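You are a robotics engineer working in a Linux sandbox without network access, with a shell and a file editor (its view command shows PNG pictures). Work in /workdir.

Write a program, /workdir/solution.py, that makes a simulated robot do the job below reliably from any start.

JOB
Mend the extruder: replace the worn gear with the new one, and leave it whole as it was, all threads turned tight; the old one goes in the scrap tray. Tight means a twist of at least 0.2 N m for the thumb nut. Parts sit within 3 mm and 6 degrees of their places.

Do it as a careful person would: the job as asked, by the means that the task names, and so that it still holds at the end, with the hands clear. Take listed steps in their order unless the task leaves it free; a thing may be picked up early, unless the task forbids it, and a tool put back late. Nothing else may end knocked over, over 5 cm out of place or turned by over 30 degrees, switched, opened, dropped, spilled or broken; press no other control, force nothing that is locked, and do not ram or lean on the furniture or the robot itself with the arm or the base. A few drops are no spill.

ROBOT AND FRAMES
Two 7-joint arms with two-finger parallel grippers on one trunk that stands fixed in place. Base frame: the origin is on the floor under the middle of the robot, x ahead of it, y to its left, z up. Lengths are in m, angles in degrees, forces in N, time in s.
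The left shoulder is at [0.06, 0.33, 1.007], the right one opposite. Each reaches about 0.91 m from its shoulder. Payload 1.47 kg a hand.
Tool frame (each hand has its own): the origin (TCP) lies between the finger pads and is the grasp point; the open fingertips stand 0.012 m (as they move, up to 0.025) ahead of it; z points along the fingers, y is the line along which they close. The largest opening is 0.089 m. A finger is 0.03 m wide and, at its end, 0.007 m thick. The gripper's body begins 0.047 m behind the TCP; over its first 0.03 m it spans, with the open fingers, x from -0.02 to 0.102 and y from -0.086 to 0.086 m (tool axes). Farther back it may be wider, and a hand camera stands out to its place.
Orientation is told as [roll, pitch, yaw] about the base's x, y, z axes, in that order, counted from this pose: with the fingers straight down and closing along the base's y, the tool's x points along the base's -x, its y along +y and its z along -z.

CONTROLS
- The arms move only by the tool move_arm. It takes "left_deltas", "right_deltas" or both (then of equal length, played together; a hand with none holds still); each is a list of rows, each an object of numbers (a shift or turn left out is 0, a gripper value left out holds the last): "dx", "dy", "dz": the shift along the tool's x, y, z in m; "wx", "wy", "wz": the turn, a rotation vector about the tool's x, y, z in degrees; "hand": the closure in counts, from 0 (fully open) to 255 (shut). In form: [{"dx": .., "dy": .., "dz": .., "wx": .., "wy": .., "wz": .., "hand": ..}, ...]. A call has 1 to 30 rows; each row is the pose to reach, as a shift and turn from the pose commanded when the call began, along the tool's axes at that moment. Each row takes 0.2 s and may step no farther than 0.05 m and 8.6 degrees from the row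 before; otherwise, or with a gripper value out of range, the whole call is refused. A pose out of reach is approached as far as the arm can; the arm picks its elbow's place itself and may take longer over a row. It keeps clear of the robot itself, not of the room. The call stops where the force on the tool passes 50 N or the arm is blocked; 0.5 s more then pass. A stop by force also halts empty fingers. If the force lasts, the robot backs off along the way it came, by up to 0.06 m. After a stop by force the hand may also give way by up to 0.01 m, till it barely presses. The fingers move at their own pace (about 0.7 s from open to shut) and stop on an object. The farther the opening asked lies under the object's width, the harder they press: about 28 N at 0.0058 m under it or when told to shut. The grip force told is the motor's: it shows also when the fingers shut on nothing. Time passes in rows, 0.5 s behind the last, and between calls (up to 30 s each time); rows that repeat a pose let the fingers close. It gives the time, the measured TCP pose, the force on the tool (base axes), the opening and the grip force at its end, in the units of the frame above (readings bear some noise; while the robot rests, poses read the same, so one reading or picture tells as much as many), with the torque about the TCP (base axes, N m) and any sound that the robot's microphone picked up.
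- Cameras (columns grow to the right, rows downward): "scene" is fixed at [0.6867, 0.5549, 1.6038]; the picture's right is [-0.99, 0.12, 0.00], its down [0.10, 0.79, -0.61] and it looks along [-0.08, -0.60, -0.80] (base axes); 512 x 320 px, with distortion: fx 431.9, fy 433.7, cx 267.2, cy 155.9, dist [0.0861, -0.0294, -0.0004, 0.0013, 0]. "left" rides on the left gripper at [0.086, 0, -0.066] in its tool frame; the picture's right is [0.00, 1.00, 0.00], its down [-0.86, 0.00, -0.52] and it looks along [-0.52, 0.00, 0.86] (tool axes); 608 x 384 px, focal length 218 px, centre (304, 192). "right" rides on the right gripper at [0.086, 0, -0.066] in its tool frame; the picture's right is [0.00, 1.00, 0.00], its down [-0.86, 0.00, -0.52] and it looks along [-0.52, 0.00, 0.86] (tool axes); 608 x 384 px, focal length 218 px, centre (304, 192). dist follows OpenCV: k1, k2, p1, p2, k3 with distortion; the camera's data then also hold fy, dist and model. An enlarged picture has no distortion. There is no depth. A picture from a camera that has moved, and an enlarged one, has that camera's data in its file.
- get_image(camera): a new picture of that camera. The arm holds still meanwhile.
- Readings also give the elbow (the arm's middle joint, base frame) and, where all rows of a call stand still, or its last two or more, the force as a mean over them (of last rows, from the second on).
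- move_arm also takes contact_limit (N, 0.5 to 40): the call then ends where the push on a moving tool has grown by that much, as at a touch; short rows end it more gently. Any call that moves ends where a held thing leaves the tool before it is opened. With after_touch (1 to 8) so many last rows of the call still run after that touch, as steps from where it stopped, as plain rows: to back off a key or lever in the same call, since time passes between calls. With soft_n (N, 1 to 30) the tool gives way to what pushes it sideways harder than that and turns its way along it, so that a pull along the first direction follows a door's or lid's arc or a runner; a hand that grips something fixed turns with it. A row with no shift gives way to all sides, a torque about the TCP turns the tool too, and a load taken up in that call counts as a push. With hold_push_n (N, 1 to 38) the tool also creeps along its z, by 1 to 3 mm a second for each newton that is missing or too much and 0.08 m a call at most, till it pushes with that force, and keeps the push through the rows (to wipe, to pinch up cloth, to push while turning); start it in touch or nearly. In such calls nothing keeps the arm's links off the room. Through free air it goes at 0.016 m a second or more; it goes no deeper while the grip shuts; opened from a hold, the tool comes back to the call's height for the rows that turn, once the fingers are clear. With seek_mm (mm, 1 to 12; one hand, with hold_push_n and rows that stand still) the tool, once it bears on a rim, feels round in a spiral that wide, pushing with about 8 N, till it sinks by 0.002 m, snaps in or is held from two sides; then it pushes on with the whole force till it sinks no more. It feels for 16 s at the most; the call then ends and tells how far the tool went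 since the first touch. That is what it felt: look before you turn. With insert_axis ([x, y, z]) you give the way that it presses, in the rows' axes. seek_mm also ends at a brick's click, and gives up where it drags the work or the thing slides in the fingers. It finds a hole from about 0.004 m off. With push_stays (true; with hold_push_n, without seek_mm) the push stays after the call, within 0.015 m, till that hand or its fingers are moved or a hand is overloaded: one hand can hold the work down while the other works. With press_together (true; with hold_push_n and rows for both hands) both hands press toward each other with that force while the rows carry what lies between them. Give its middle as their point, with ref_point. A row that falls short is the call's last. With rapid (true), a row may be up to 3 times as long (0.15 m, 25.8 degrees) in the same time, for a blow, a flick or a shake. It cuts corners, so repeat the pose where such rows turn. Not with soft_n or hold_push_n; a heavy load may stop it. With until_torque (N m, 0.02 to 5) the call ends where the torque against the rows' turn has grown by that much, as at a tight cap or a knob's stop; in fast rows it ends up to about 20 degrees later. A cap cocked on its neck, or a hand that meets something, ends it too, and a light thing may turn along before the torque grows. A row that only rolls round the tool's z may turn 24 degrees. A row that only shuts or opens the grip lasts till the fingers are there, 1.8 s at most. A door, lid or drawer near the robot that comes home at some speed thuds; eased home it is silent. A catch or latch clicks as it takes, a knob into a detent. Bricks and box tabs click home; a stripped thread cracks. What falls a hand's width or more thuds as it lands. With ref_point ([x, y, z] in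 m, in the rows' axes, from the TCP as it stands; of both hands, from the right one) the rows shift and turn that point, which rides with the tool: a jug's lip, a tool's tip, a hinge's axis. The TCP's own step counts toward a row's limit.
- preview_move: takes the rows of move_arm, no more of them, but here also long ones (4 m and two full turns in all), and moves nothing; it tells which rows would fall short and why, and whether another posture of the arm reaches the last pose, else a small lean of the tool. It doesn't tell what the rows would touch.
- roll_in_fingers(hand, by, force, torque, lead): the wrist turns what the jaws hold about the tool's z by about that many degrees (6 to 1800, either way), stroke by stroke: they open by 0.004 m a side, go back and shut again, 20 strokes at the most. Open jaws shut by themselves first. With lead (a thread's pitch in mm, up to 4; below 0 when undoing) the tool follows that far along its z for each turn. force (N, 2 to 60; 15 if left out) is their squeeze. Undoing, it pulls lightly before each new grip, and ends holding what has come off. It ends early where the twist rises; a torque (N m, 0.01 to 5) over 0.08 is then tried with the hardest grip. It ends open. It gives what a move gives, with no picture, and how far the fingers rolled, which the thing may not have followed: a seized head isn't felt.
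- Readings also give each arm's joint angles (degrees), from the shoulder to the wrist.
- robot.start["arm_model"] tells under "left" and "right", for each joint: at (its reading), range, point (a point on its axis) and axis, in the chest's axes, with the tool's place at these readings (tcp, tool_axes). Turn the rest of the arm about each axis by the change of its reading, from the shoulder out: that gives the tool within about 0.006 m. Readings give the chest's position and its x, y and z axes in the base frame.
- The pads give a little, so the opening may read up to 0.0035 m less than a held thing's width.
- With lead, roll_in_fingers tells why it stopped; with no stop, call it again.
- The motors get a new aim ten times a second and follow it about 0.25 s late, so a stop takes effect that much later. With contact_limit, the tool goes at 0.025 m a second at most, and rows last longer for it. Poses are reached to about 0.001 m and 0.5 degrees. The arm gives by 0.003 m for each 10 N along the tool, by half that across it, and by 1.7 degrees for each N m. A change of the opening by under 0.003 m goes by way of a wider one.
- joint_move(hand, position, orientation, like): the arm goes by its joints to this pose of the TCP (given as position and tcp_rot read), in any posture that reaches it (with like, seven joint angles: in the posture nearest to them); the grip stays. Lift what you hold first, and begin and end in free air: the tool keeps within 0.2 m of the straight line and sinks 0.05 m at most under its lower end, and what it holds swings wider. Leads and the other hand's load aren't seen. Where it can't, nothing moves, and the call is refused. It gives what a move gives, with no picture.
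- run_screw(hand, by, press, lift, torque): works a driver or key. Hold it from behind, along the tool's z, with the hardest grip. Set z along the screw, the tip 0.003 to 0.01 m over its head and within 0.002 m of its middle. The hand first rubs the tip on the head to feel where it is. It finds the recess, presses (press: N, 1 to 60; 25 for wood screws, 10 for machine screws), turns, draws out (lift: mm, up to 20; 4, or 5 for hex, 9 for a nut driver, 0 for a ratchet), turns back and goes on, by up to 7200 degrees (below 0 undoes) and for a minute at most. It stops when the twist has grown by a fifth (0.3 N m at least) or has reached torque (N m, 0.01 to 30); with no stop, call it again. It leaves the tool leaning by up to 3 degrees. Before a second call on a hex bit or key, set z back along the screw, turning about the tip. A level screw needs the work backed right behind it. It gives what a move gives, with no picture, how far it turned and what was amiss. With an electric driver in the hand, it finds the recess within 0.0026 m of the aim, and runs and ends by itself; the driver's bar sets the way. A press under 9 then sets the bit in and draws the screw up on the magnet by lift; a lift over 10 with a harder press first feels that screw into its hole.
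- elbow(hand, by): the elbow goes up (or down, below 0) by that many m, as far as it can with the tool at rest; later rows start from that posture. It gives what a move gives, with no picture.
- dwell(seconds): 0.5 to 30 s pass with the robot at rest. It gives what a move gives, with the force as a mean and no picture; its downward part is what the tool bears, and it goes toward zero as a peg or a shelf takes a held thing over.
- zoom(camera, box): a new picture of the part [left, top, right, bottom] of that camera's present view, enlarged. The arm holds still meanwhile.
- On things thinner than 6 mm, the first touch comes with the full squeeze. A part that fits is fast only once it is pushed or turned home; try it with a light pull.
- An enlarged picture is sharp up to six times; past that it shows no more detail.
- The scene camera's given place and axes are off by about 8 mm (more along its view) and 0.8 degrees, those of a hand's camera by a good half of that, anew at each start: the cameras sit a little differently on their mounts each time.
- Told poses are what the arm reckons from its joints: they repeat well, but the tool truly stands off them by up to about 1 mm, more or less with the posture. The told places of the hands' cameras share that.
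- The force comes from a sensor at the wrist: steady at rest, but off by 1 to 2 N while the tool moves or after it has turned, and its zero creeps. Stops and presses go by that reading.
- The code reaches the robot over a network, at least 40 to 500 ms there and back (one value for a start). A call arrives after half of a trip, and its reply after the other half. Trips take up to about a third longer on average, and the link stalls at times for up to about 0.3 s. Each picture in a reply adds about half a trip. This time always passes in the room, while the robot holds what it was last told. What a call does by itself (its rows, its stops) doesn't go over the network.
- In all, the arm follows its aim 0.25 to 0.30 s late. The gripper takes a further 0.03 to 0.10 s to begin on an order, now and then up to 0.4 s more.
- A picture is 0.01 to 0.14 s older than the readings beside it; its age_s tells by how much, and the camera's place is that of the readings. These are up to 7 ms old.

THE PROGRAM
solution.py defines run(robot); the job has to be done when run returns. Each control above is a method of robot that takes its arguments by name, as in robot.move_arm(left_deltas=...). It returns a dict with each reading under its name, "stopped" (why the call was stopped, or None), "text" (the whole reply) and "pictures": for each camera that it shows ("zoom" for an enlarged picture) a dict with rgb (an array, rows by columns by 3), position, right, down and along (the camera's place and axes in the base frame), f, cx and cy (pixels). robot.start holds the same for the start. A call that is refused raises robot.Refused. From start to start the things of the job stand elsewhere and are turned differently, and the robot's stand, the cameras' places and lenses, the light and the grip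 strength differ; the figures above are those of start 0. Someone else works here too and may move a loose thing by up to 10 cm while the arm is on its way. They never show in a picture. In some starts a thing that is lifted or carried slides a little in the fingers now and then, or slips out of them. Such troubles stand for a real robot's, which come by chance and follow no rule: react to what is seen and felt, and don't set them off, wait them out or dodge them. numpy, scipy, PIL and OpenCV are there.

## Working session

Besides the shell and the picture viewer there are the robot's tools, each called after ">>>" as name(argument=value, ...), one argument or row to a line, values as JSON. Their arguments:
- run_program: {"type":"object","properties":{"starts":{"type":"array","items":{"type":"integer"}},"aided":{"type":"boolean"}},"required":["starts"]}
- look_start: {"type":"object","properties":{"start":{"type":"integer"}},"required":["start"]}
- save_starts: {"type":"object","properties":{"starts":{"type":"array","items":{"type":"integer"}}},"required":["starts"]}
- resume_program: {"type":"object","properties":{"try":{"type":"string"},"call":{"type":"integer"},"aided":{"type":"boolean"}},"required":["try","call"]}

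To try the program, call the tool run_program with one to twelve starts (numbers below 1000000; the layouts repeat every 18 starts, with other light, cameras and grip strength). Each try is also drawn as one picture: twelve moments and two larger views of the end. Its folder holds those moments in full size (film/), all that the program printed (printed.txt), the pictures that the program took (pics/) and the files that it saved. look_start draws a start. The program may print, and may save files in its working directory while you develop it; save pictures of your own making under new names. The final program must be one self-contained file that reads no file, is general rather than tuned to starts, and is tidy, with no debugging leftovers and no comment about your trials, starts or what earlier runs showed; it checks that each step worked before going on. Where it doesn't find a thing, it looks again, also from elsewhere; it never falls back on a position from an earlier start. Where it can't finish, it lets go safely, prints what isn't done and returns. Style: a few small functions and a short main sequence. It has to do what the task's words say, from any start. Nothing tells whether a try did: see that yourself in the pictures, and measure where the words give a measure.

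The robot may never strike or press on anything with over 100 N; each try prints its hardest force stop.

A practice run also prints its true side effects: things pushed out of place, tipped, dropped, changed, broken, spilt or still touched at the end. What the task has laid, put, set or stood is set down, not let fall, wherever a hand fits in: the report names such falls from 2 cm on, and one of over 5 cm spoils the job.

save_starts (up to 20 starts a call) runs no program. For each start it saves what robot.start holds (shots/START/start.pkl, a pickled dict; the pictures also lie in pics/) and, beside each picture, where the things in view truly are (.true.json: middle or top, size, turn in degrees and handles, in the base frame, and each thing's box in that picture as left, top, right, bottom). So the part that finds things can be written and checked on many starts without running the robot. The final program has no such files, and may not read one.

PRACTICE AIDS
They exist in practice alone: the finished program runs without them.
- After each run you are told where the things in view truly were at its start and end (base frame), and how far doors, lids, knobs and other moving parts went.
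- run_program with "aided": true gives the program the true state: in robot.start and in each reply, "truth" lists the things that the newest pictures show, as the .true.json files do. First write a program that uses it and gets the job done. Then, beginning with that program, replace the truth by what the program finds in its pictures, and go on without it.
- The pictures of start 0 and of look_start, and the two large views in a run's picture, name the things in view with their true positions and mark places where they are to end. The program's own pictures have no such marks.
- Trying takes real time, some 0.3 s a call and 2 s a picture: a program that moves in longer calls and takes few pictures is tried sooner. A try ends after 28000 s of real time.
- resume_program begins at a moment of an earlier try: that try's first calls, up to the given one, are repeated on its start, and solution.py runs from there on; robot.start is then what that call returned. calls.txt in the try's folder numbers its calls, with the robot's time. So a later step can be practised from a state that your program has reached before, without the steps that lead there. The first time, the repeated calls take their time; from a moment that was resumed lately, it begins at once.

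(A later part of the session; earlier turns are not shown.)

```bash
cd /workdir; sed -n 1,520p solution.py
```

```text
"""Mends the extruder: nut off, cover off, worn gear to the scrap tray, new gear on, cover on, nut tight.

One arm does the work. Things are spotted by colour and then measured by laying their edges on
enlarged pictures of the hand's camera, anew before every grasp and every fitting.
"""
from collections import deque

import cv2
import numpy as np
from scipy import ndimage
from scipy.spatial.transform import Rotation

MM = 0.001
UP = np.array([0.0, 0.0, 1.0])


# ---------------------------------------------------------------- poses (4 x 4 matrices)

def pose(position=(0, 0, 0), turn=(0, 0, 0)):
    """A pose from a position and a rotation vector in degrees."""
    T = np.eye(4)
    T[:3, :3] = Rotation.from_rotvec(turn, degrees=True).as_matrix()
    T[:3, 3] = position
    return T


def shifted(T, by):
    return pose(by) @ T


def spin(degrees):
    return pose(turn=(0, 0, degrees))


def leaning(degrees):
    """A turn about y. On the tool, one above 0 raises the camera's side."""
    return pose(turn=(0, degrees, 0))


def lean_of(T):
    return np.degrees(np.arccos(np.clip(T[2, 2], -1, 1)))


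def turn_of(T):
    return Rotation.from_matrix(T[:3, :3]).as_rotvec(degrees=True)


def yaw_of(T):
    return np.degrees(np.arctan2(T[1, 0], T[0, 0]))


def wrap(angle, period=360):
    return (angle + period / 2) % period - period / 2


def carry(T, points):
    return np.asarray(points, float) @ T[:3, :3].T + T[:3, 3]


inv = np.linalg.inv
FINGERS_DOWN = leaning(180)


def tool_pose(position, yaw):
    return pose(position, (0, 0, yaw)) @ FINGERS_DOWN


# ---------------------------------------------------------------- shapes, given in mm

class Prism:
    """A convex outline drawn out along z. A clear one hides nothing, a blank one shows no edges."""

    def __init__(self, outline, z0, z1, clear=False, blank=False):
        outline, n = np.array(outline, float) * MM, len(outline)
        low, high = (np.c_[outline, np.full(n, z * MM)] for z in (z0, z1))
        side = np.roll(low, -1, 0) - low
        outward = np.cross(side, UP) / np.linalg.norm(side, axis=1, keepdims=True)
        self.normals = np.r_[outward, [-UP, UP]]
        self.offsets = np.r_[(outward * low).sum(1), -z0 * MM, z1 * MM]
        k = np.arange(n)
        self.starts = np.r_[low, high, low]
        self.spans = np.r_[side, side, high - low]
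        self.faces = np.c_[np.r_[k, k, k], np.r_[[n] * n, [n + 1] * n, (k - 1) % n]]
        self.smooth = np.r_[[clear] * 2 * n, [clear or n > 8] * n]
        self.clear, self.blank = clear, blank

    def edges(self, eye, spacing):
        """Points on the edges that face the eye, and their directions."""
        facing = (self.normals @ eye > self.offsets)[self.faces].sum(1)
        shown = (facing == 1) | ((facing == 2) & ~self.smooth)
        starts, spans = self.starts[shown], self.spans[shown]
        lengths = np.linalg.norm(spans, axis=1)
        ends = np.cumsum(lengths)
        along = np.arange(spacing / 2, ends[-1], spacing)
        k = np.searchsorted(ends, along)
        part = 1 - (ends[k] - along) / lengths[k]
        return starts[k] + spans[k] * part[:, None], spans[k] / lengths[k, None]

    def distance(self, points):
        return (points @ self.normals.T - self.offsets).max(-1)

    def hides(self, eye, points):
        rate = (points - eye) @ self.normals.T + 1e-12
        t = (self.offsets - 0.05 * MM - self.normals @ eye) / rate
        return np.where(rate < 0, t, 0).max(1) < np.where(rate > 0, t, 1).min(1)


def disc(radius, z0, z1, at=(0, 0), sides=32, **kind):
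    a = np.arange(sides) * 2 * np.pi / sides
    return Prism(np.c_[np.cos(a), np.sin(a)] * radius + at, z0, z1, **kind)


def block(length, width, z0, z1, at=(0, 0), rounded=0, **kind):
    a = np.radians([90 * k + step for k in range(4) for step in ((0, 30, 60, 90) if rounded else (45,))])
    corners = np.repeat([(1, 1), (-1, 1), (-1, -1), (1, -1)], len(a) // 4, 0)
    outline = corners * (length / 2 - rounded, width / 2 - rounded) + np.c_[np.cos(a), np.sin(a)] * rounded
    return Prism(outline + at, z0, z1, **kind)


# ---------------------------------------------------------------- pictures

class View:
    """A picture with its camera's pose, and what is known to stand in the way in it."""

    def __init__(self, picture, correction=np.eye(4)):
        self.rgb, self.f = picture["rgb"], picture["f"]
        self.centre = np.array([picture["cx"], picture["cy"]]) - 0.5
        told = pose(picture["position"])
        axes = np.c_[picture["right"], picture["down"], picture["along"]]
        told[:3, :3] = Rotation.from_matrix(axes).as_matrix()
        self.camera = told @ correction
        self.eye = self.camera[:3, 3]
        self.in_the_way, self.slopes = [], {}
        self.gain = np.ones(self.rgb.shape[:2] + (1,), np.float32)

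    def pixels(self, points):
        p = (np.asarray(points) - self.eye) @ self.camera[:3, :3]
        return self.f * p[..., :2] / np.maximum(p[..., 2:], 1e-3) + self.centre

    def on_level(self, pixels, height):
        """Where the rays through these pixels meet the level plane of that height."""
        flat = (np.asarray(pixels, float) - self.centre) / self.f
        rays = np.concatenate([flat, np.ones_like(flat[..., :1])], -1) @ self.camera[:3, :3].T
        return self.eye + rays * (height - self.eye[2]) / rays[..., 2:]

    def pixel_size(self, point):
        return (point - self.eye) @ self.camera[:3, 2] / self.f

    def edges(self, shape, T, spacing=4):
        """The shape's visible edge points and directions, in its own frame."""
        eye = carry(inv(T), self.eye)
        spacing *= self.pixel_size(T[:3, 3])
        points, along = map(np.concatenate, zip(*(p.edges(eye, spacing) for p in shape if not p.blank)))
        uv = self.pixels(carry(T, points))
        seen = ((uv > 3) & (uv < np.array(self.rgb.shape[1::-1]) - 4)).all(1)
        for other, place in [(shape, T)] + self.in_the_way:
            for prism in other:
                if not prism.clear:
                    seen &= ~prism.hides(carry(inv(place), self.eye), carry(inv(place) @ T, points))
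        return points[seen], along[seen]

    def normals(self, points, along):
        t = self.pixels(points + 1e-4 * along) - self.pixels(points)
        return t[..., ::-1] * (1, -1) / (np.linalg.norm(t, axis=-1, keepdims=True) + 1e-9)

    def gradients(self, blur):
        if blur not in self.slopes:
            soft = cv2.GaussianBlur(np.log(self.rgb.astype(np.float32) + 25), (0, 0), 0.7)
            slopes = [np.gradient(soft, axis=k) * self.gain * 2.5 * blur for k in (1, 0)]
            self.slopes[blur] = [cv2.GaussianBlur(g, (0, 0), np.sqrt(blur ** 2 - 0.5)) for g in slopes]
        return self.slopes[blur]

    def bring_out_faint_edges(self, but=False):
        """For a clear thing: raises the contrast, and blanks the edges of what is known to lie behind it."""
        blank = np.zeros(self.rgb.shape[:2], bool) | but
        for shape, T in self.in_the_way:
            u, v = self.pixels(carry(T, self.edges(shape, T, spacing=1)[0])).round().astype(int).T
            blank[v, u] = True
        self.gain = np.float32(2.5) * ~ndimage.binary_dilation(blank, iterations=4)[..., None]

    def hidden(self):
        """The pixels that the known things cover."""
        mask = np.zeros(self.rgb.shape[:2], np.uint8)
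        for shape, T in self.in_the_way:
            for prism in shape:
                corners = np.clip(self.pixels(carry(T, prism.starts)), -5000, 5000)
                cv2.fillConvexPoly(mask, cv2.convexHull(corners.round().astype(np.int32)), 1)
        return ndimage.binary_dilation(mask, iterations=2)


def sample(image, uv):
    uv = uv.astype(np.float32)
    return cv2.remap(image, uv[..., 0], uv[..., 1], cv2.INTER_LINEAR)


def sharpness(gradients, uv, normals):
    """How clearly an edge runs across these normals at these pixels, from 0 to 1."""
    gx, gy = (sample(g, uv) for g in gradients)
    nx, ny = normals[..., :1].astype(np.float32), normals[..., 1:].astype(np.float32)
    across = np.linalg.norm(gx * nx + gy * ny, axis=-1)
    along = np.linalg.norm(gx * ny - gy * nx, axis=-1)
    step = np.maximum(across - along, 0)
    return step / (step + 0.15)


def search(view, shape, T, shifts, blur):
    """The shift of T that lays the shape's edges best on the picture's: its score and the pose."""
    points, along = view.edges(shape, T, spacing=8)
    if len(points) < 10:
        return 0.0, T
    points, along = carry(T, points), along @ T[:3, :3].T
    uv = view.pixels(points + shifts[:, None])
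    score = sharpness(view.gradients(blur), uv, view.normals(points, along)).mean(1)
    return score.max(), shifted(T, shifts[score.argmax()])


def refine(view, shape, T, freedom):
    """Draws a shape's edges onto the picture's. freedom: the likely error of T along (mm) and about
    (degrees) its own axes. Gives the pose and the share of the edges that were found."""
    start, gradients = T, view.gradients(1.0)
    scale = np.r_[[MM] * 3, [1] * 3] * freedom
    change, steps = np.zeros(6), np.arange(-12, 12.1, 0.5)
    moved = lambda c: start @ pose((c * scale)[:3], (c * scale)[3:])
    for width in (5, 4, 3, 2, 1.5, 1, 1, 0.8):
        points, along = view.edges(shape, T)
        if len(points) < 10:
            return start, 0.0
        uv = view.pixels(carry(T, points))
        normals = view.normals(carry(T, points), along @ T[:3, :3].T)
        edge = sharpness(gradients, uv[:, None] + steps[:, None] * normals[:, None], normals[:, None])
        peak = (edge == ndimage.maximum_filter1d(edge, 5, axis=1)) * edge ** 2
        slope = np.stack([((view.pixels(carry(moved(change + 0.01 * e), points)) - uv) * normals).sum(1) * 100
                          for e in np.eye(6)], 1)
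        step = np.zeros(6)
        for _ in range(4):
            pull = peak * np.exp(-0.5 * ((steps - (slope @ step)[:, None]) / width) ** 2)
            pull /= pull.sum(1, keepdims=True) + 0.04
            stiffness = slope.T * pull.sum(1) @ slope
            prior = 4 * width ** 2
            step = np.linalg.solve(stiffness + prior * np.eye(6), slope.T @ (pull @ steps) - prior * change)
        change = change + step
        T = moved(change)
    found = peak[:, np.abs(steps) <= 1.5].max(1) > 0.08
    counted = found | (sample(view.gain, uv[None])[0] > 0)
    unhidden = len(shape[0].edges(carry(inv(T), view.eye), 4 * view.pixel_size(T[:3, 3]))[0])
    return T, found.sum() / max(counted.sum(), 0.4 * unhidden)


def locate(view, shape, T, reach, depth, freedom, turns=(np.eye(4),)):
    """Searches round T, by reach on the level and by depth along the line of sight, in each of the turns."""
    ray = T[:3, 3] - view.eye
    distance, pixel = np.linalg.norm(ray), view.pixel_size(T[:3, 3])
    radius = max(np.linalg.norm(prism.starts[:, :2], axis=1).max() for prism in shape)
    starts = [T @ turn for turn in turns]
    if shape[0].clear:
        view.bring_out_faint_edges()
    while True:
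        blur = max(2.0, reach / pixel / 10)
        step = 1.5 * blur * pixel
        stride = step * distance / radius
        level = np.linspace(-reach, reach, 2 * int(np.ceil(reach / step)) + 1)
        deep = np.linspace(-depth, depth, 2 * int(np.ceil(depth / stride)) + 1)
        x, y, d = np.array(np.meshgrid(level, level, deep)).reshape(3, -1)
        shifts = np.c_[x, y, 0 * x] + d[:, None] * ray / distance
        starts = [best for _, best in sorted((search(view, shape, start, shifts, blur) for start in starts),
                                             key=lambda found: -found[0])[:3]]
        if blur == 2.0:
            return max((refine(view, shape, start, freedom) for start in starts), key=lambda found: found[1])
        reach, depth = 1.5 * step, min(depth, stride)


# ---------------------------------------------------------------- the bench as a map

USUAL_BENCH_HEIGHT, TRAY_FLOOR = 0.74, 0.004


def colours(rgb):
    """Masks of what the pixels show, with the light evened out on the green bench."""
    soft = cv2.GaussianBlur(rgb.astype(np.float32) + 1, (0, 0), 0.8)
    r, g, b = soft.transpose(2, 0, 1)
    greenish = (g > r) & (g > 1.08 * b) & (g > 0.57 * (r + b)) & (g < 0.8 * (r + b)) & (g > 50)
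    if greenish.any():
        soft *= (115, 145, 110) / np.median(soft[greenish], 0)
    r, g, b = soft.transpose(2, 0, 1)
    masks = {"bench": (g > 1.12 * r) & (g > 1.12 * b) & (g < 1.6 * r) & (g < 1.7 * b) & (g > 50),
             "red": (r > 1.7 * g) & (r > 1.9 * b) & (r > 55),
             "blue": (b > 1.5 * r) & (b > 1.1 * g),
             "brass": (g > 1.9 * b) & (r > 0.95 * g) & (r < 1.7 * g) & (r > 45)}
    masks["dark"] = (soft.max(2) < 75) & ~np.any(list(masks.values()), 0)
    coloured = masks["bench"] | masks["red"] | masks["blue"] | ndimage.binary_dilation(masks["brass"], iterations=2)
    masks["other"] = ndimage.binary_opening(~coloured, iterations=2)
    return masks


def blobs(view, mask, height, smallest, largest):
    """The middles of the mask's patches whose area on that level lies within the bounds, largest first."""
    contours, _ = cv2.findContours(mask.astype(np.uint8), cv2.RETR_LIST, cv2.CHAIN_APPROX_SIMPLE)
    found = []
    for contour in contours:
        outline = view.on_level(contour[:, 0], height)[:, :2].astype(np.float32)
        area = cv2.contourArea(cv2.convexHull(outline))
        if smallest < area < largest and cv2.contourArea(contour, oriented=True) < 0:
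            found.append((area, np.r_[cv2.minAreaRect(outline)[0], height]))
    return [middle for _, middle in sorted(found, key=lambda blob: -blob[0])]


class Bench:
    """What lies where on the bench, seen from above."""
    CELL, CORNER, SIZE = 0.004, np.array([0.1, -0.6]), (250, 300)
    UNKNOWN, FREE, BLUE, RED = range(4)
    RIMS = {BLUE: 0.010, RED: 0.018}

    def __init__(self, height):
        self.height = height
        self.cells = self.CORNER + self.CELL * np.indices(self.SIZE).transpose(1, 2, 0)
        self.kind = np.zeros(self.SIZE, int)

    def update(self, view):
        """Takes in what a picture shows steeply enough from above. A tray shows at its foot and its rim alike."""
        masks = colours(view.rgb)
        kind = np.select([view.hidden(), masks["bench"], masks["blue"], masks["red"]],
                         [-1, self.FREE, self.BLUE, self.RED], self.UNKNOWN)
        level = lambda up: np.dstack([self.cells, np.full(self.SIZE, self.height + up)])
        shown = lambda up: ndimage.map_coordinates(kind, view.pixels(level(up)).T[::-1], order=0, cval=-1).T
        seen = shown(0)
        for tray, rim in self.RIMS.items():
            seen[(seen == tray) & (shown(rim) == self.FREE)] = self.FREE
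        near = np.linalg.norm(level(0) - view.eye, axis=2) < 1.7 * (view.eye[2] - self.height)
        self.kind = np.where((seen >= 0) & near, seen, self.kind)

    def relief(self, extruder):
        """How high things may stand. Whatever is wide and no tray rises like the leaning leaflet."""
        grown = lambda mask, by: ndimage.distance_transform_edt(~mask) * self.CELL <= by
        wide = lambda mask, half: grown(~grown(~mask, half), half)
        strange = (self.kind == self.UNKNOWN) & (self.away(extruder) > 0.08)
        strange = wide(strange, 0.025) | wide((self.kind == self.BLUE) | strange, 0.06)
        heights = np.minimum(0.02 * strange + 1.4 * self.CELL * ndimage.distance_transform_edt(strange), 0.28)
        for tray, rim in self.RIMS.items():
            outside = wide(self.kind != tray, 0.02)
            heights = np.maximum(heights, ~outside * np.where(grown(outside, 0.008), rim, TRAY_FLOOR))
        return ndimage.grey_dilation(heights, 3)

    def read(self, layer, points):
        index = np.rint((np.asarray(points)[..., :2] - self.CORNER) / self.CELL).astype(int)
        return layer[tuple(np.moveaxis(np.clip(index, 0, np.array(self.SIZE) - 1), -1, 0))]

    def shows(self, kind, middle, radius):
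        """Whether the bench is of that kind all round a point."""
        return np.mean(self.kind[self.away(middle) < radius] == kind) > 0.8

    def near_tray(self, point):
        return np.isin(self.kind[self.away(point) < 0.025], (self.BLUE, self.RED)).any()

    def away(self, point):
        return np.linalg.norm(self.cells - point[:2], axis=2)

    def room(self):
        """For each cell, how far the bare bench goes round it."""
        return ndimage.distance_transform_edt(self.kind == self.FREE) * self.CELL


# ---------------------------------------------------------------- a hand

class Trouble(Exception):
    """A step did not go as it should."""


FULL_GAP, OUT_OF_REACH = 0.0888, "out of reach"
MOUNT = pose((0.086, 0, -0.066)) @ leaning(-31.15) @ spin(90)
ACROSS = pose(turn=(90, 0, 0))


def fingertip(gap):
    """How far ahead of the TCP the fingertips stand; they swing on an arc."""
    return np.sqrt(0.055 ** 2 - (gap / 2 - 0.009) ** 2) - 0.0298


def fingers(gap):
    """The fingers and their links, in the tool's frame turned by ACROSS."""
    half, tip = gap / 2 / MM, fingertip(gap) / MM
    shape = [block(76, 40, -50, 50, at=(0, -62), blank=True)]
    for side in (-1, 1):
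        layer = lambda a, b: sorted((side * (half + a), side * (half + b)))
        shape += [block(29.5, 38, *layer(0.05, 2.4), at=(0, tip - 19.95), rounded=3.6),
                  block(28.85, 38, *layer(2.4, 7.6), at=(0, tip - 17.9), rounded=2.7),
                  block(28, 55, *layer(7.7, 16), at=(0, tip - 42), blank=True),
                  block(30, 45, *layer(1, 42), at=(0, tip - 60), blank=True)]
    return shape


def hand_outline(gap):
    """Points on the outside of the hand and on its camera's line of sight, in the tool's frame."""
    half, tip = gap / 2, fingertip(gap)
    points = [(x, side * (half + out), tip - back) for side in (-1, 1) for x in np.linspace(-0.015, 0.015, 5)
              for out, back in ((0, 0), (0.008, 0), (0, 0.012), (0.016, 0.014), (0.025, 0.03), (0.05, 0.055))]
    points += [(x, y, z) for y in (-0.035, 0, 0.035)
               for x, z in ((-0.045, -0.04), (-0.08, -0.09), (0.05, -0.035), (0.085, -0.035), (0.115, -0.035))]
    points += [(x, y, z) for y in (-0.05, 0, 0.05) for x, z in ((-0.06, -0.16), (-0.1, -0.21), (-0.125, -0.25))]
    return np.array(points + [(0.086 * k, 0, 0.015 - 0.081 * k) for k in (0.3, 0.45, 0.6, 0.8)])


class Hand:
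    """One arm, moved by poses in the base frame."""

    def __init__(self, robot, side):
        self.robot, self.side = robot, side
        self.mirror = 1 if side == "left" else -1
        self.shoulder = np.add(robot.start["chest position"], robot.start["arm_model"][side]["point"][0])
        self.correction, self.bias = np.eye(4), np.zeros(3)
        self.read(robot.start)
        self.aim = self.at

    def read(self, reply):
        value = lambda name: np.array(reply[f"{self.side}_{name}"])
        turn = Rotation.from_euler("xyz", value("tcp_rot"), degrees=True).as_rotvec(degrees=True)
        self.at = pose(value("position") + self.bias, turn) @ FINGERS_DOWN
        self.gap, self.force, self.moment = value("finger_gap"), value("contact_force"), value("moment")
        self.wrist_flipped = abs(value("joint angles")[4]) > 90 and value("joint angles")[5] < 0

    def bearing(self, position):
        return np.degrees(np.arctan2(*(position - self.shoulder)[1::-1]))

    def heading(self, T):
        """The tool's yaw, counted from the arm's line. The wrist has its stop at 0 and 360."""
        return (yaw_of(T @ FINGERS_DOWN) - self.bearing(T[:3, 3])) % 360

    def headed(self, position, heading):
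        return tool_pose(position, self.bearing(np.array(position)) + heading)

    def overreach(self, T):
        """By how much the arm would have to be longer for this pose."""
        wrist = carry(T, (0, 0, -0.247)) - self.shoulder
        along = wrist @ T[:3, 2]
        return max(0.0, np.hypot(np.sqrt(wrist @ wrist - along ** 2) - 0.076, along) - 0.642)

    def drawn_in(self, T):
        inward = (self.shoulder - T[:3, 3]) * (1, 1, 0)
        while self.overreach(T) > 0:
            T = shifted(T, 0.002 * inward / np.linalg.norm(inward))
        return T

    def unfold(self, goal):
        """Goes there by the joints, into the posture with the elbow up and the wrist the right way round."""
        like = [-self.mirror * self.bearing(goal[:3, 3]), 0, 0, 110, 0, 70, self.mirror * (self.heading(goal) - 180)]
        orientation = Rotation.from_matrix((goal @ FINGERS_DOWN)[:3, :3]).as_euler("xyz", degrees=True)
        self.read(self.robot.joint_move(hand=self.side, position=goal[:3, 3].tolist(),
                                        orientation=orientation.tolist(), like=[float(v) for v in like]))
        self.aim = self.at

    def play(self, steps, gap=None, **options):
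        """Plays rows of (shift, turn) from the present aim. Gives why they were cut short, if they were."""
        rows = [dict(zip(("dx", "dy", "dz", "wx", "wy", "wz"), map(float, np.r_[step]))) for step in steps]
        if gap is not None:
            rows[0]["hand"] = int(np.clip(round(255 * (1 - gap / FULL_GAP)), 0, 255))
        reply = self.robot.move_arm(**{f"{self.side}_deltas": rows}, **options)
        self.read(reply)
        cut_short = reply["stopped"] or (OUT_OF_REACH if OUT_OF_REACH in reply["text"] else None)
        self.aim = self.at if cut_short else self.aim @ pose(*steps[-1])
        return cut_short

    def path(self, start, goal, step):
        swing = self.heading(goal) - self.heading(start) + wrap(self.bearing(goal[:3, 3]) - self.bearing(start[:3, 3]))
        lean, shift = turn_of(inv(start) @ spin(-swing) @ goal), goal[:3, 3] - start[:3, 3]
        n = int(max(np.linalg.norm(shift) / step, (abs(swing) + np.linalg.norm(lean)) / 8)) + 1
        return [pose(start[:3, 3] + t * shift, (0, 0, t * swing)) @ pose(turn=turn_of(start)) @ pose(turn=t * lean)
                for t in np.arange(1, n + 1) / n]

    def follow(self, goals, step=0.04, gap=None, **options):
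        poses = [T for a, b in zip([self.aim] + goals, goals) for T in self.path(a, b, step)]
        for k in range(0, len(poses), 24):
            relative = [inv(self.aim) @ T for T in poses[k:k + 24]]
            cut_short = self.play([(T[:3, 3], turn_of(T)) for T in relative], gap, **options)
            if cut_short:
                return cut_short
        return None

    def move(self, *goals, **options):
        """A move through free air."""
        cut_short = self.follow(list(goals), **options)
        if cut_short:
            raise Trouble(f"a move was cut short ({cut_short})")

    def rise(self, by, **options):
        self.move(shifted(self.aim, by * UP), **options)

    def feel(self, goal, force):
        """Goes slowly, and stops at a touch. Gives why it stopped, if it did."""
        return self.follow([goal], step=0.005 if force > 6 else 0.003, contact_limit=force)

    def lower(self, by, force):
        return self.feel(shifted(self.aim, -by * UP), force)

    def grip(self, gap):
        self.play([((0, 0, 0), (0, 0, 0))] * 2, gap)

    def grips(self, width):
        return abs(self.gap - width) < 3.5 * MM

    def roll(self, degrees, advance=0.0, pace=20, **options):
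        """Rolls about the tool's z, clockwise seen from behind, and advances along it."""
        n = min(30, int(np.ceil(abs(degrees) / pace)))
        steps = [((0, 0, advance * k / n), (0, 0, degrees * k / n)) for k in range(1, n + 1)]
        return self.play(steps, **options)

    def view(self, picture):
        """The readings are brought in line with the camera's pose, so that seeing and moving agree."""
        view = View(picture, self.correction)
        tool = view.camera @ inv(MOUNT @ self.correction)
        self.bias = self.bias + (tool - self.at)[:3, 3]
        self.at, self.aim = tool, shifted(self.aim, (tool - self.aim)[:3, 3] / 2)
        view.in_the_way = [(fingers(self.gap), tool @ ACROSS)]
        return view

    def look(self):
        return self.view(self.robot.get_image(camera=self.side)["pictures"][self.side])

    def look_at(self, point, radius):
        """An enlarged picture of a ball round that point."""
        lens = self.robot.start["pictures"][self.side]
        size = np.array(lens["rgb"].shape[1::-1])
```

```bash
cd /workdir; sed -n 520,900p solution.py
```

```text
        size = np.array(lens["rgb"].shape[1::-1])
        x, y, depth = carry(inv(self.at @ MOUNT @ self.correction), point)
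        box = size * np.clip(2 * lens["f"] * radius / max(depth, MM) / size[1], 1 / 6, 1)
        corner = np.clip(lens["f"] * np.array([x, y]) / max(depth, MM) + size / 2 - box / 2, 0, size - box)
        reply = self.robot.zoom(camera=self.side, box=[int(v) for v in np.r_[corner, corner + box]])
        return self.view(reply["pictures"]["zoom"])

    def calibrate(self):
        """Finds how the camera sits on its mount from where it sees the fingers."""
        self.correction = np.eye(4)
        view = self.look_at(carry(self.at, (0, 0, 0.008)), 0.04)
        shape, told = view.in_the_way.pop()
        seen, share = locate(view, shape, told, 0.014, 0.014, (4, 4, 4, 0.2, 0.3, 0.05))
        self.correction = inv(view.camera) @ told @ inv(seen) @ view.camera
        return share > 0.6


# ---------------------------------------------------------------- the things

STUD, DOWEL, IDLER = (-24, 17), (24, -17), (18.6, 2)
EXTRUDER = [block(110, 100, -60, -48, rounded=1.5), block(42, 42, -48, -5.5, rounded=5, blank=True),
            block(67.8, 51.9, -5.5, 0, rounded=1.5), disc(2.4, 0, 15),
            disc(5.9, 0, 22, STUD), disc(2.8, 22, 33.5, STUD),
            disc(6, 0, 22, DOWEL), disc(3.1, 22, 26.6, DOWEL), disc(1.6, 29.9, 30, DOWEL),
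            disc(6.3, 0, 8.2, IDLER), disc(2.7, 8.2, 8.21, IDLER),
            block(8, 11, 0, 7.5, (11, 20.9)), block(8, 11, 0, 7.5, (11, -20.9))]
NUT = [disc(13, -2, 7, sides=12), disc(7, -7, -2), disc(3.3, 7, 7.01), disc(3.3, -7.01, -7)]
COVER = [block(68, 52, -4, 4, clear=True), disc(3.5, -4, 4, STUD, clear=True), disc(3.5, -4, 4, DOWEL, clear=True)]
GEAR = [disc(9, 0, 9.4), disc(8.4, 9.4, 10), disc(10, -10, 0), disc(2.75, 10, 10.01), disc(2.75, -10.01, -10)]
BANDED_GEAR = GEAR + [disc(10.1, -7.6, -3.6)]

PLATE_HEIGHT = 0.060
LEANS = (-30, 50)
SEEN = 0.5


class Thing:
    """period: the turn after which it looks the same (0: round). at: its pose, None while it is lost."""

    def __init__(self, name, shape, radius, period):
        self.name, self.shape, self.radius, self.period = name, shape, radius * MM, period
        self.at = None

    def turns(self, within=180, step=5):
        half = min(self.period / 2, within)
        return [spin(a) for a in np.arange(-half, half + 1, step)]


class Part(Thing):
    """Measures in mm. tints: the colours that tell it on the bench and on the extruder. holds: where on its axis
    the pads take it, upright and upside down. bite: how far the fingertips go past that. seat: its middle on the
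    extruder. entry: how far over that it is clear of the pins. tilts: the ways it may lie, the likeliest first."""

    def __init__(self, name, shape, tints, radius, period, width, holds, bite, seat, entry, tilts):
        super().__init__(name, shape, radius, period)
        self.tints, self.tilts, self.holds = tints, tilts, np.array(holds) * MM
        self.width, self.opening, self.bite, self.entry = width * MM, (width + 14) * MM, bite * MM, entry * MM
        self.seat, self.seated = pose(np.array(seat) * MM), False
        self.yaws = (0, 180) if period == 180 else range(0, 360, 10)
        self.corners = np.concatenate([prism.starts for prism in shape])

    def rests(self, tilts):
        """Groups of turns that lay it at these tilts, to every side."""
        for tilt in tilts:
            for sides in np.arange(0, 360, 15 if tilt > 20 else 45).reshape(-1, 4) if tilt % 180 else [[0]]:
                yield [spin(a) @ leaning(tilt) @ spin(-a) @ turn for a in sides for turn in self.turns(10, 10)]


def gear(name, shape, tints):
    return Part(name, shape, tints, radius=13, period=0, width=18, holds=(5, -5), bite=4,
                seat=(0, 0, 10), entry=18, tilts=[(0, 180), (95,)])


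# ---------------------------------------------------------------- seeing them

class Cell:
    """The bench, the things on it, and the hand that works there."""

    def __init__(self, robot):
        self.robot, self.bench = robot, Bench(USUAL_BENCH_HEIGHT)
        self.extruder = Thing("extruder", EXTRUDER, radius=50, period=360)
        self.nut = Part("thumb nut", NUT, ("brass", "brass"), radius=15, period=30, width=25.5, holds=(2.5, 2.5),
                        bite=6.5, seat=(*STUD, 37), entry=6, tilts=[(0, 180), (90,), (40, 140)])
        self.cover = Part("cover", COVER, None, radius=40, period=180, width=52, holds=(0, 0), bite=3,
                          seat=(0, 0, 26), entry=14, tilts=[(0,), (15,)])
        self.worn_gear = gear("worn gear", BANDED_GEAR, ("other", "blue"))
        self.new_gear = gear("new gear", GEAR, ("brass", "brass"))
        self.parts = [self.nut, self.cover, self.worn_gear, self.new_gear]
        self.hand = self.held = self.in_hand = self.middle = None
        self.headings, self.bumps = deque((40, 130, 180, 230, 320)), []

    def known(self, but=None):
        """The shapes and poses of the things whose place is known."""
        if self.held:
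            self.held.at = self.hand.at @ self.in_hand
        return [(t.shape, t.at) for t in self.parts + [self.extruder] if t.at is not None and t is not but]

    def clearance(self, points, but):
        return np.min([prism.distance(carry(inv(T), points)) for shape, T in self.known(but) for prism in shape], 0)

    def seat(self, part):
        return self.extruder.at @ part.seat

    def note(self, part, at):
        """Notes where a part lies by itself, and whether that is on its pins."""
        off, level = at[:3, 3] - self.seat(part)[:3, 3], lean_of(at) < 8
        part.at = pose(at[:3, 3], (0, 0, yaw_of(at))) if level else at
        part.seated = level and np.linalg.norm(off[:2]) < 0.004 and off[2] < part.entry + MM

    def place_extruder(self, at):
        """What sits on the extruder moves with it."""
        for part in self.parts:
            if part.seated:
                part.at = at @ (part.seat if part.at is None else inv(self.extruder.at) @ part.at)
        self.extruder.at, self.middle = at, at[:3, 3]

    def close_up(self, thing, guess, reach):
        view = self.hand.look_at(guess[:3, 3], thing.radius + reach)
        view.in_the_way += self.known(but=thing)
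        return view

    def measure(self, thing, guess, reach, depth, turns):
        """The thing's pose near a guess, standing level, and the share of its edges that show there."""
        freedom = (2, 2, 2 * bool(depth), 0, 0, 2 * bool(thing.period))
        return locate(self.close_up(thing, guess, reach), thing.shape, guess, reach, depth, freedom, turns)

    def doubt(self, part, at, view):
        """Grows as a part at this pose would float, or be sunk into something, by more than the view can tell."""
        corners = carry(at, part.corners)
        clear, height = self.clearance(corners, part).min(), corners[:, 2].min() - self.bench.height
        floors = (0, TRAY_FLOOR) if self.bench.near_tray(at[:3, 3]) else (0,)
        unrest = min(abs(min(clear, height - floor)) for floor in floors) / np.linalg.norm(at[:3, 3] - view.eye)
        slack = 0.03 if part is self.nut and abs(at[2, 2]) < 0.9 else 0.007
        return 0 if part is self.cover else 15 * max(0, unrest - slack)

    def recognise(self, part, guess, reach, depth):
        """The pose of a loose part near a guess, whichever way up it lies, and how well it suits the picture.
        The pose that explains the most edges wins; the way it was last seen to lie has a head start."""
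        view, level = self.close_up(part, guess, reach), pose(guess[:3, 3], (0, 0, yaw_of(guess)))
        freedom, best = (2, 2, 2, 1.5, 1.5, 2 * bool(part.period)), (-np.inf, guess, 0)
        others = [p.at[:3, 3] for p in self.parts if p is not part and p.at is not None and p.tints]
        for tilts in part.tilts:
            for turns in part.rests(tilts):
                at, share = locate(view, part.shape, level, reach, depth, freedom, turns)
                length = len(view.edges(part.shape, at, 1)[0]) * view.pixel_size(at[:3, 3]) / (7 * part.width)
                doubt, as_before = self.doubt(part, at, view), part.at is not None and at[:, 2] @ guess[:, 2] > 0.9
                merit = (share - 0.2) * length - doubt + 0.2 * as_before
                if merit > best[0] and all(np.linalg.norm(p - at[:3, 3]) > 0.012 for p in others):
                    best = (merit, at, share - doubt)
            if best[2] > 0.65:
                break
        return best[1:]

    def sight(self, part, reach=0.008):
        """Measures a part that lies near where it was last seen."""
        at, share = (self.measure(part, part.at, reach, 0.006, part.turns(15)) if part.seated
                     else self.recognise(part, part.at, reach, 0.008))
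        if share < SEEN:
            part.at, part.seated = None, False
            self.headings.rotate(-1)
            raise Trouble(f"the {part.name} is not where it should be")
        self.note(part, at)

    def sight_extruder(self):
        at, share = self.measure(self.extruder, self.extruder.at, 0.008, 0, self.extruder.turns(10))
        if share < SEEN:
            self.find_extruder()
            raise Trouble("the extruder was not where it should be")
        self.place_extruder(at)

    def check_grip(self):
        part = self.held
        if part and not self.hand.grips(part.width):
            self.held, part.at, part.seated = None, None, False
            raise Trouble(f"the {part.name} has slipped out of the fingers")

    def sight_held(self):
        """Measures how the part lies in the fingers, where it may slide and tip. Gives whether it was seen."""
        self.check_grip()
        part, guess, pivot = self.held, self.hand.at @ self.in_hand, inv(self.in_hand)[:3, 1]
        yaws = part.turns(10 * (part is self.nut), 10)
        turns = [pose(turn=pivot * a) @ yaw for a in range(-12, 13, 6) for yaw in yaws]
        freedom = (2, 1, 2, 0, 1.5, 0) if part is self.cover else (2, 2, 2, 1.5, 1.5, 2 * bool(part.period))
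        T, share = locate(self.close_up(part, guess, 0.006), part.shape, guess, 0.005, 0.008, freedom, turns)
        if share > SEEN:
            self.in_hand = inv(self.hand.at) @ T
        return share > SEEN

    # ------------------------------------------------------------ searching

    def chart(self):
        view = self.hand.look()
        view.in_the_way += self.known()
        self.bench.update(view)
        return view

    def overviews(self):
        """Wide pictures of the bench from one side after the other."""
        for _ in range(len(self.headings)):
            above = np.r_[self.middle[:2], self.bench.height + 0.25]
            goal = self.hand.headed(above, self.hand.mirror * self.headings[0])
            self.travel(self.hand.drawn_in(goal), None if self.held else FULL_GAP)
            yield self.chart()
            self.headings.rotate(-1)

    def dark_base(self, view):
        """The middle of the dark patch that has most of the bench and its trays round it."""
        a = np.radians(np.arange(0, 360, 10))
        ring = 0.09 * np.c_[np.cos(a), np.sin(a), 0 * a]
        bare = lambda p: np.mean(self.bench.read(self.bench.kind, p + ring) != Bench.UNKNOWN)
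        patches = blobs(view, colours(view.rgb)["dark"] & ~view.hidden(), self.bench.height + 0.012, 0.006, 0.025)
        return max((p for p in patches if bare(p) > 0.5), key=bare, default=None)

    def find_extruder(self):
        for view in self.overviews():
            view.in_the_way = view.in_the_way[:1]
            base = self.dark_base(view)
            if base is not None:
                guess = pose(np.r_[base[:2], self.bench.height + PLATE_HEIGHT])
                depth = 0.015 if self.extruder.at is None else 0
                at, share = self.measure(self.extruder, guess, 0.02, depth, self.extruder.turns())
                if share > SEEN:
                    self.place_extruder(at)
                    return self.chart()
        raise Trouble("the extruder is nowhere to be seen")

    def cover_guesses(self, view):
        """Where the clear cover might lie: where a wide picture shows something like its outline, or on its seat."""
        bench, masks, cover = self.bench, colours(view.rgb), self.cover
        view.bring_out_faint_edges(but=masks["red"] | masks["blue"] | masks["dark"] | view.hidden())
        view.in_the_way = []
        middle = pose(np.r_[self.middle[:2], bench.height + 0.004])
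        shifts = bench.cells[(bench.relief(self.middle) < 0.04) & (bench.away(self.middle) < 0.3)] - self.middle[:2]
        found = [search(view, cover.shape[:1], middle @ turn, np.c_[shifts, 0 * shifts[:, 0]], 2.0)
                 for turn in cover.turns()]
        return [T for _, T in sorted(found, key=lambda f: -f[0])[:2]] + [self.seat(cover)]

    def guesses(self, part, wide):
        """Where a part might lie: at small patches of its tint on the bench, or on the extruder low down or on top."""
        bench, area = self.bench, (part.width + 0.004) ** 2
        relief = bench.relief(self.middle)
        patches = blobs(wide, colours(wide.rgb)[part.tints[0]] & ~wide.hidden(), bench.height + 0.012, area / 8, 4 * area)
        yield from [pose(p) for p in patches if bench.read(relief, p) < 0.04][:6]
        close = self.hand.look_at(self.middle - 0.02 * UP, 0.08)
        close.in_the_way += [(shape, T) for shape, T in self.known() if shape not in (EXTRUDER, COVER)]
        mask = ndimage.binary_closing(colours(close.rgb)[part.tints[1]], iterations=2) & ~close.hidden()
        for height, within in ((0.085, 0.05), (0.02, 0.1)):
            patches = blobs(close, mask, bench.height + height, area / 40, 4 * area)
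            yield from [pose(p) for p in patches if np.linalg.norm((p - self.middle)[:2]) < within][:3]

    def find(self, part):
        """Looks for a part that is lost."""
        if part.at is not None:
            return
        for view in self.overviews():
            for guess in self.guesses(part, view) if part.tints else self.cover_guesses(view):
                at, share = self.recognise(part, guess, 0.016, 0.02)
                if share > SEEN + 0.1:
                    return self.note(part, at)
        raise Trouble(f"the {part.name} is nowhere to be seen")

    def find_tray(self):
        """The middle of the scrap tray."""
        for view in self.overviews():
            red = ndimage.binary_closing(colours(view.rgb)["red"], iterations=2)
            for middle in blobs(view, red, self.bench.height + 0.015, 0.007, 0.012):
                return middle
        raise Trouble("the scrap tray is nowhere to be seen")

    # ------------------------------------------------------------ choosing ways

    def intrusion(self, points, part, margin):
        """For each set of points: how deep they lie in the bench's things, or near the known ones but this part."""
        bench = self.bench
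        sunk = bench.read(bench.relief(self.middle), points) + bench.height - points[..., 2]
        near = margin - np.min([self.clearance(points + k * UP, part) for k in (0, 0.02, 0.04)], 0)
        return (np.maximum(sunk, 0) + np.maximum(near, 0)).sum(-1) / MM

    def costs(self, tools, part, heading=None, gap=None):
        """For each pose of the tool at a part: how far it is from being in reach, clear of things and handy."""
        hand, tools = self.hand, np.array(tools)
        heading, weight = (hand.heading(hand.aim), 0.01) if heading is None else (heading, 10)
        outline = hand_outline(part.opening if gap is None else gap)
        headings = np.array([hand.heading(T) for T in tools])
        leans = np.array([lean_of(T @ FINGERS_DOWN) for T in tools])
        cost = self.intrusion(np.array([carry(T, outline) for T in tools]), part, 0.005) + 0.3 * leans
        cost += [10 * hand.overreach(T) / MM for T in tools] + weight * abs(headings - heading)
        cost += 5 * np.maximum(abs(headings - 180) - np.where(leans > 35, 45, 155), 0)
        for bump in self.bumps:
            off = inv(bump) @ tools
            alike = 1.0 * (abs(off[:, 1, 1]) > 0.9) + (off[:, 2, 2] > 0.99) + (abs(off[:, 0, 3]) < 0.005)
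            cost += 20 * alike * (np.linalg.norm(off[:, :3, 3], axis=1) < 0.05)
        return cost

    def best(self, tools, part, heading=None, flaws=0, gap=None):
        return tools[int(np.argmin(self.costs(tools, part, heading, gap) + flaws))]

    def raised(self, T, height):
        return self.hand.drawn_in(shifted(T, max(0, self.bench.height + height - T[2, 3]) * UP))

    def travel(self, goal, gap=None):
        """Up, over everything, and carefully down to the goal. An arm that has got tangled is unfolded anew."""
        hand, over, step = self.hand, self.raised(goal, 0.15), 0.02 if self.held else 0.04
        cut_short = hand.aim[2, 3] < self.bench.height + 0.14 and hand.follow([self.raised(hand.aim, 0.15)], step)
        cut_short = cut_short or hand.follow([hand.drawn_in(T) for T in hand.path(hand.aim, over, step)], step, gap)
        if cut_short == OUT_OF_REACH or not cut_short and hand.wrist_flipped:
            hand.follow([self.raised(hand.aim, 0.22)], step)
            hand.unfold(self.raised(goal, 0.22))
            cut_short = hand.follow([over], step, gap)
        cut_short = cut_short or over[2, 3] > goal[2, 3] + MM and hand.feel(goal, 8)
        self.check_grip()
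        if cut_short:
            self.bumps.append(goal)
            raise Trouble(f"the hand did not get there ({cut_short})")

    def free_spot(self, part, to_lean):
        """The handiest place of bare bench for a part, with room for the hand to lean either way if need be."""
        bench, hand = self.bench, self.hand
        room = np.minimum(bench.room(), bench.away(self.middle) - 0.07)
        for other in self.parts:
            if other is not part and other.at is not None:
                room = np.minimum(room, bench.away(other.at[:3, 3]) - other.radius)
        reach, grid = bench.away(hand.shoulder), 4 if to_lean else 1
        cost = (bench.away(self.middle) + 5 * np.maximum(part.radius + 0.035 - room, 0))[::grid, ::grid]
        usable = ((room > part.radius + 0.01) & (reach > 0.3) & (reach < 0.67))[::grid, ::grid]
        spots, cost = bench.cells[::grid, ::grid][usable], cost[usable]
        if not len(spots):
            raise Trouble(f"there is no room for the {part.name}")
        for lean in LEANS if to_lean else ():
            tips = [hand.headed(np.r_[spot, bench.height + 0.012], 180) for spot in spots]
            cost += 0.01 * self.costs([T @ leaning(lean) @ pose((0, 0, -0.025)) for T in tips], part, 180)
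        return spots[cost.argmin()]


# ---------------------------------------------------------------- handling parts

def righting_lean(in_hand):
    """The lean of the tool that brings a held part into the most upright of its rests that the hand can manage.
    The part tips the last few degrees by itself."""
    slant = np.degrees(np.arctan2(in_hand[0, 2], -in_hand[2, 2]))
    leans = (wrap(slant - tilt) for tilt in (0, 90, -90, 180))
    return next(np.clip(lean, *LEANS) for lean in leans if LEANS[0] - 15 <= lean <= LEANS[1] + 15)


def nestle(part, in_hand, leans):
    """Moves a part between the pads till the fingers stay off its floor at each of these leans."""
    for lean in 3 * leans:
        down = leaning(-lean)[:3, 2]
        lowest = (fingertip(part.width) - 0.0036) * down[2] + 0.0112 * abs(down[0]) + 0.0036
        sunk, way = lowest + MM - (carry(in_hand, part.corners) @ down).max(), down * (2, 0, 1)
        in_hand = shifted(in_hand, max(sunk, 0) * way / (way @ down))
    return in_hand


def grasp_of(cell, part, heading=None):
    """The best pose of the tool to grip a part from above, in tight places with the fingers' edges or very tips.
    A part that has tipped over is gripped so that it can be set down a quarter turn nearer to upright."""
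    at, tools, flaws = part.at, [], []
    lying = part.period != 180 and 20 < lean_of(at) < 160
    yaw, yaws = (np.degrees(np.arctan2(at[1, 2], at[0, 2])), (0, 180)) if lying else (yaw_of(at), part.yaws)
    hold, pads = part.holds[int(lean_of(at) > 135)] * UP, (fingertip(part.width) - part.bite) * UP
    ways = [(0, 0, 0)] if part.seated else ([(lean, 0, 0) for lean in (0, -10, 10, -20, 20, -30, 30, LEANS[1])]
                                            + [(0, x, z) for x in (-9, 0, 9) for z in (0, 4)]
                                            + [(lean, 0.35 * lean, 0) for lean in (-20, 20)])
    for lean, x, z in ways:
        for turn in yaws:
            in_hand = inv(tool_pose(at[:3, 3], yaw + turn) @ leaning(lean)) @ at
            later = righting_lean(in_hand)
            in_hand = shifted(in_hand, pads + MM * np.array([x, 0, z]) - carry(in_hand, hold))
            in_hand = nestle(part, in_hand, (lean, later))
            tools.append(at @ inv(in_hand))
            flaws.append(0.7 * lean_of(FINGERS_DOWN @ leaning(later) @ in_hand)
                         + 4 * carry(in_hand, hold)[2] / MM + 1.5 * abs(x))
    return cell.best(tools, part, heading, flaws)


def hover(cell, part, heading=None):
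    """Brings the open fingers over a part, turned as they are to grip it, and measures it from there."""
    cell.find(part)
    grasp = grasp_of(cell, part, heading)
    for _ in range(3):
```

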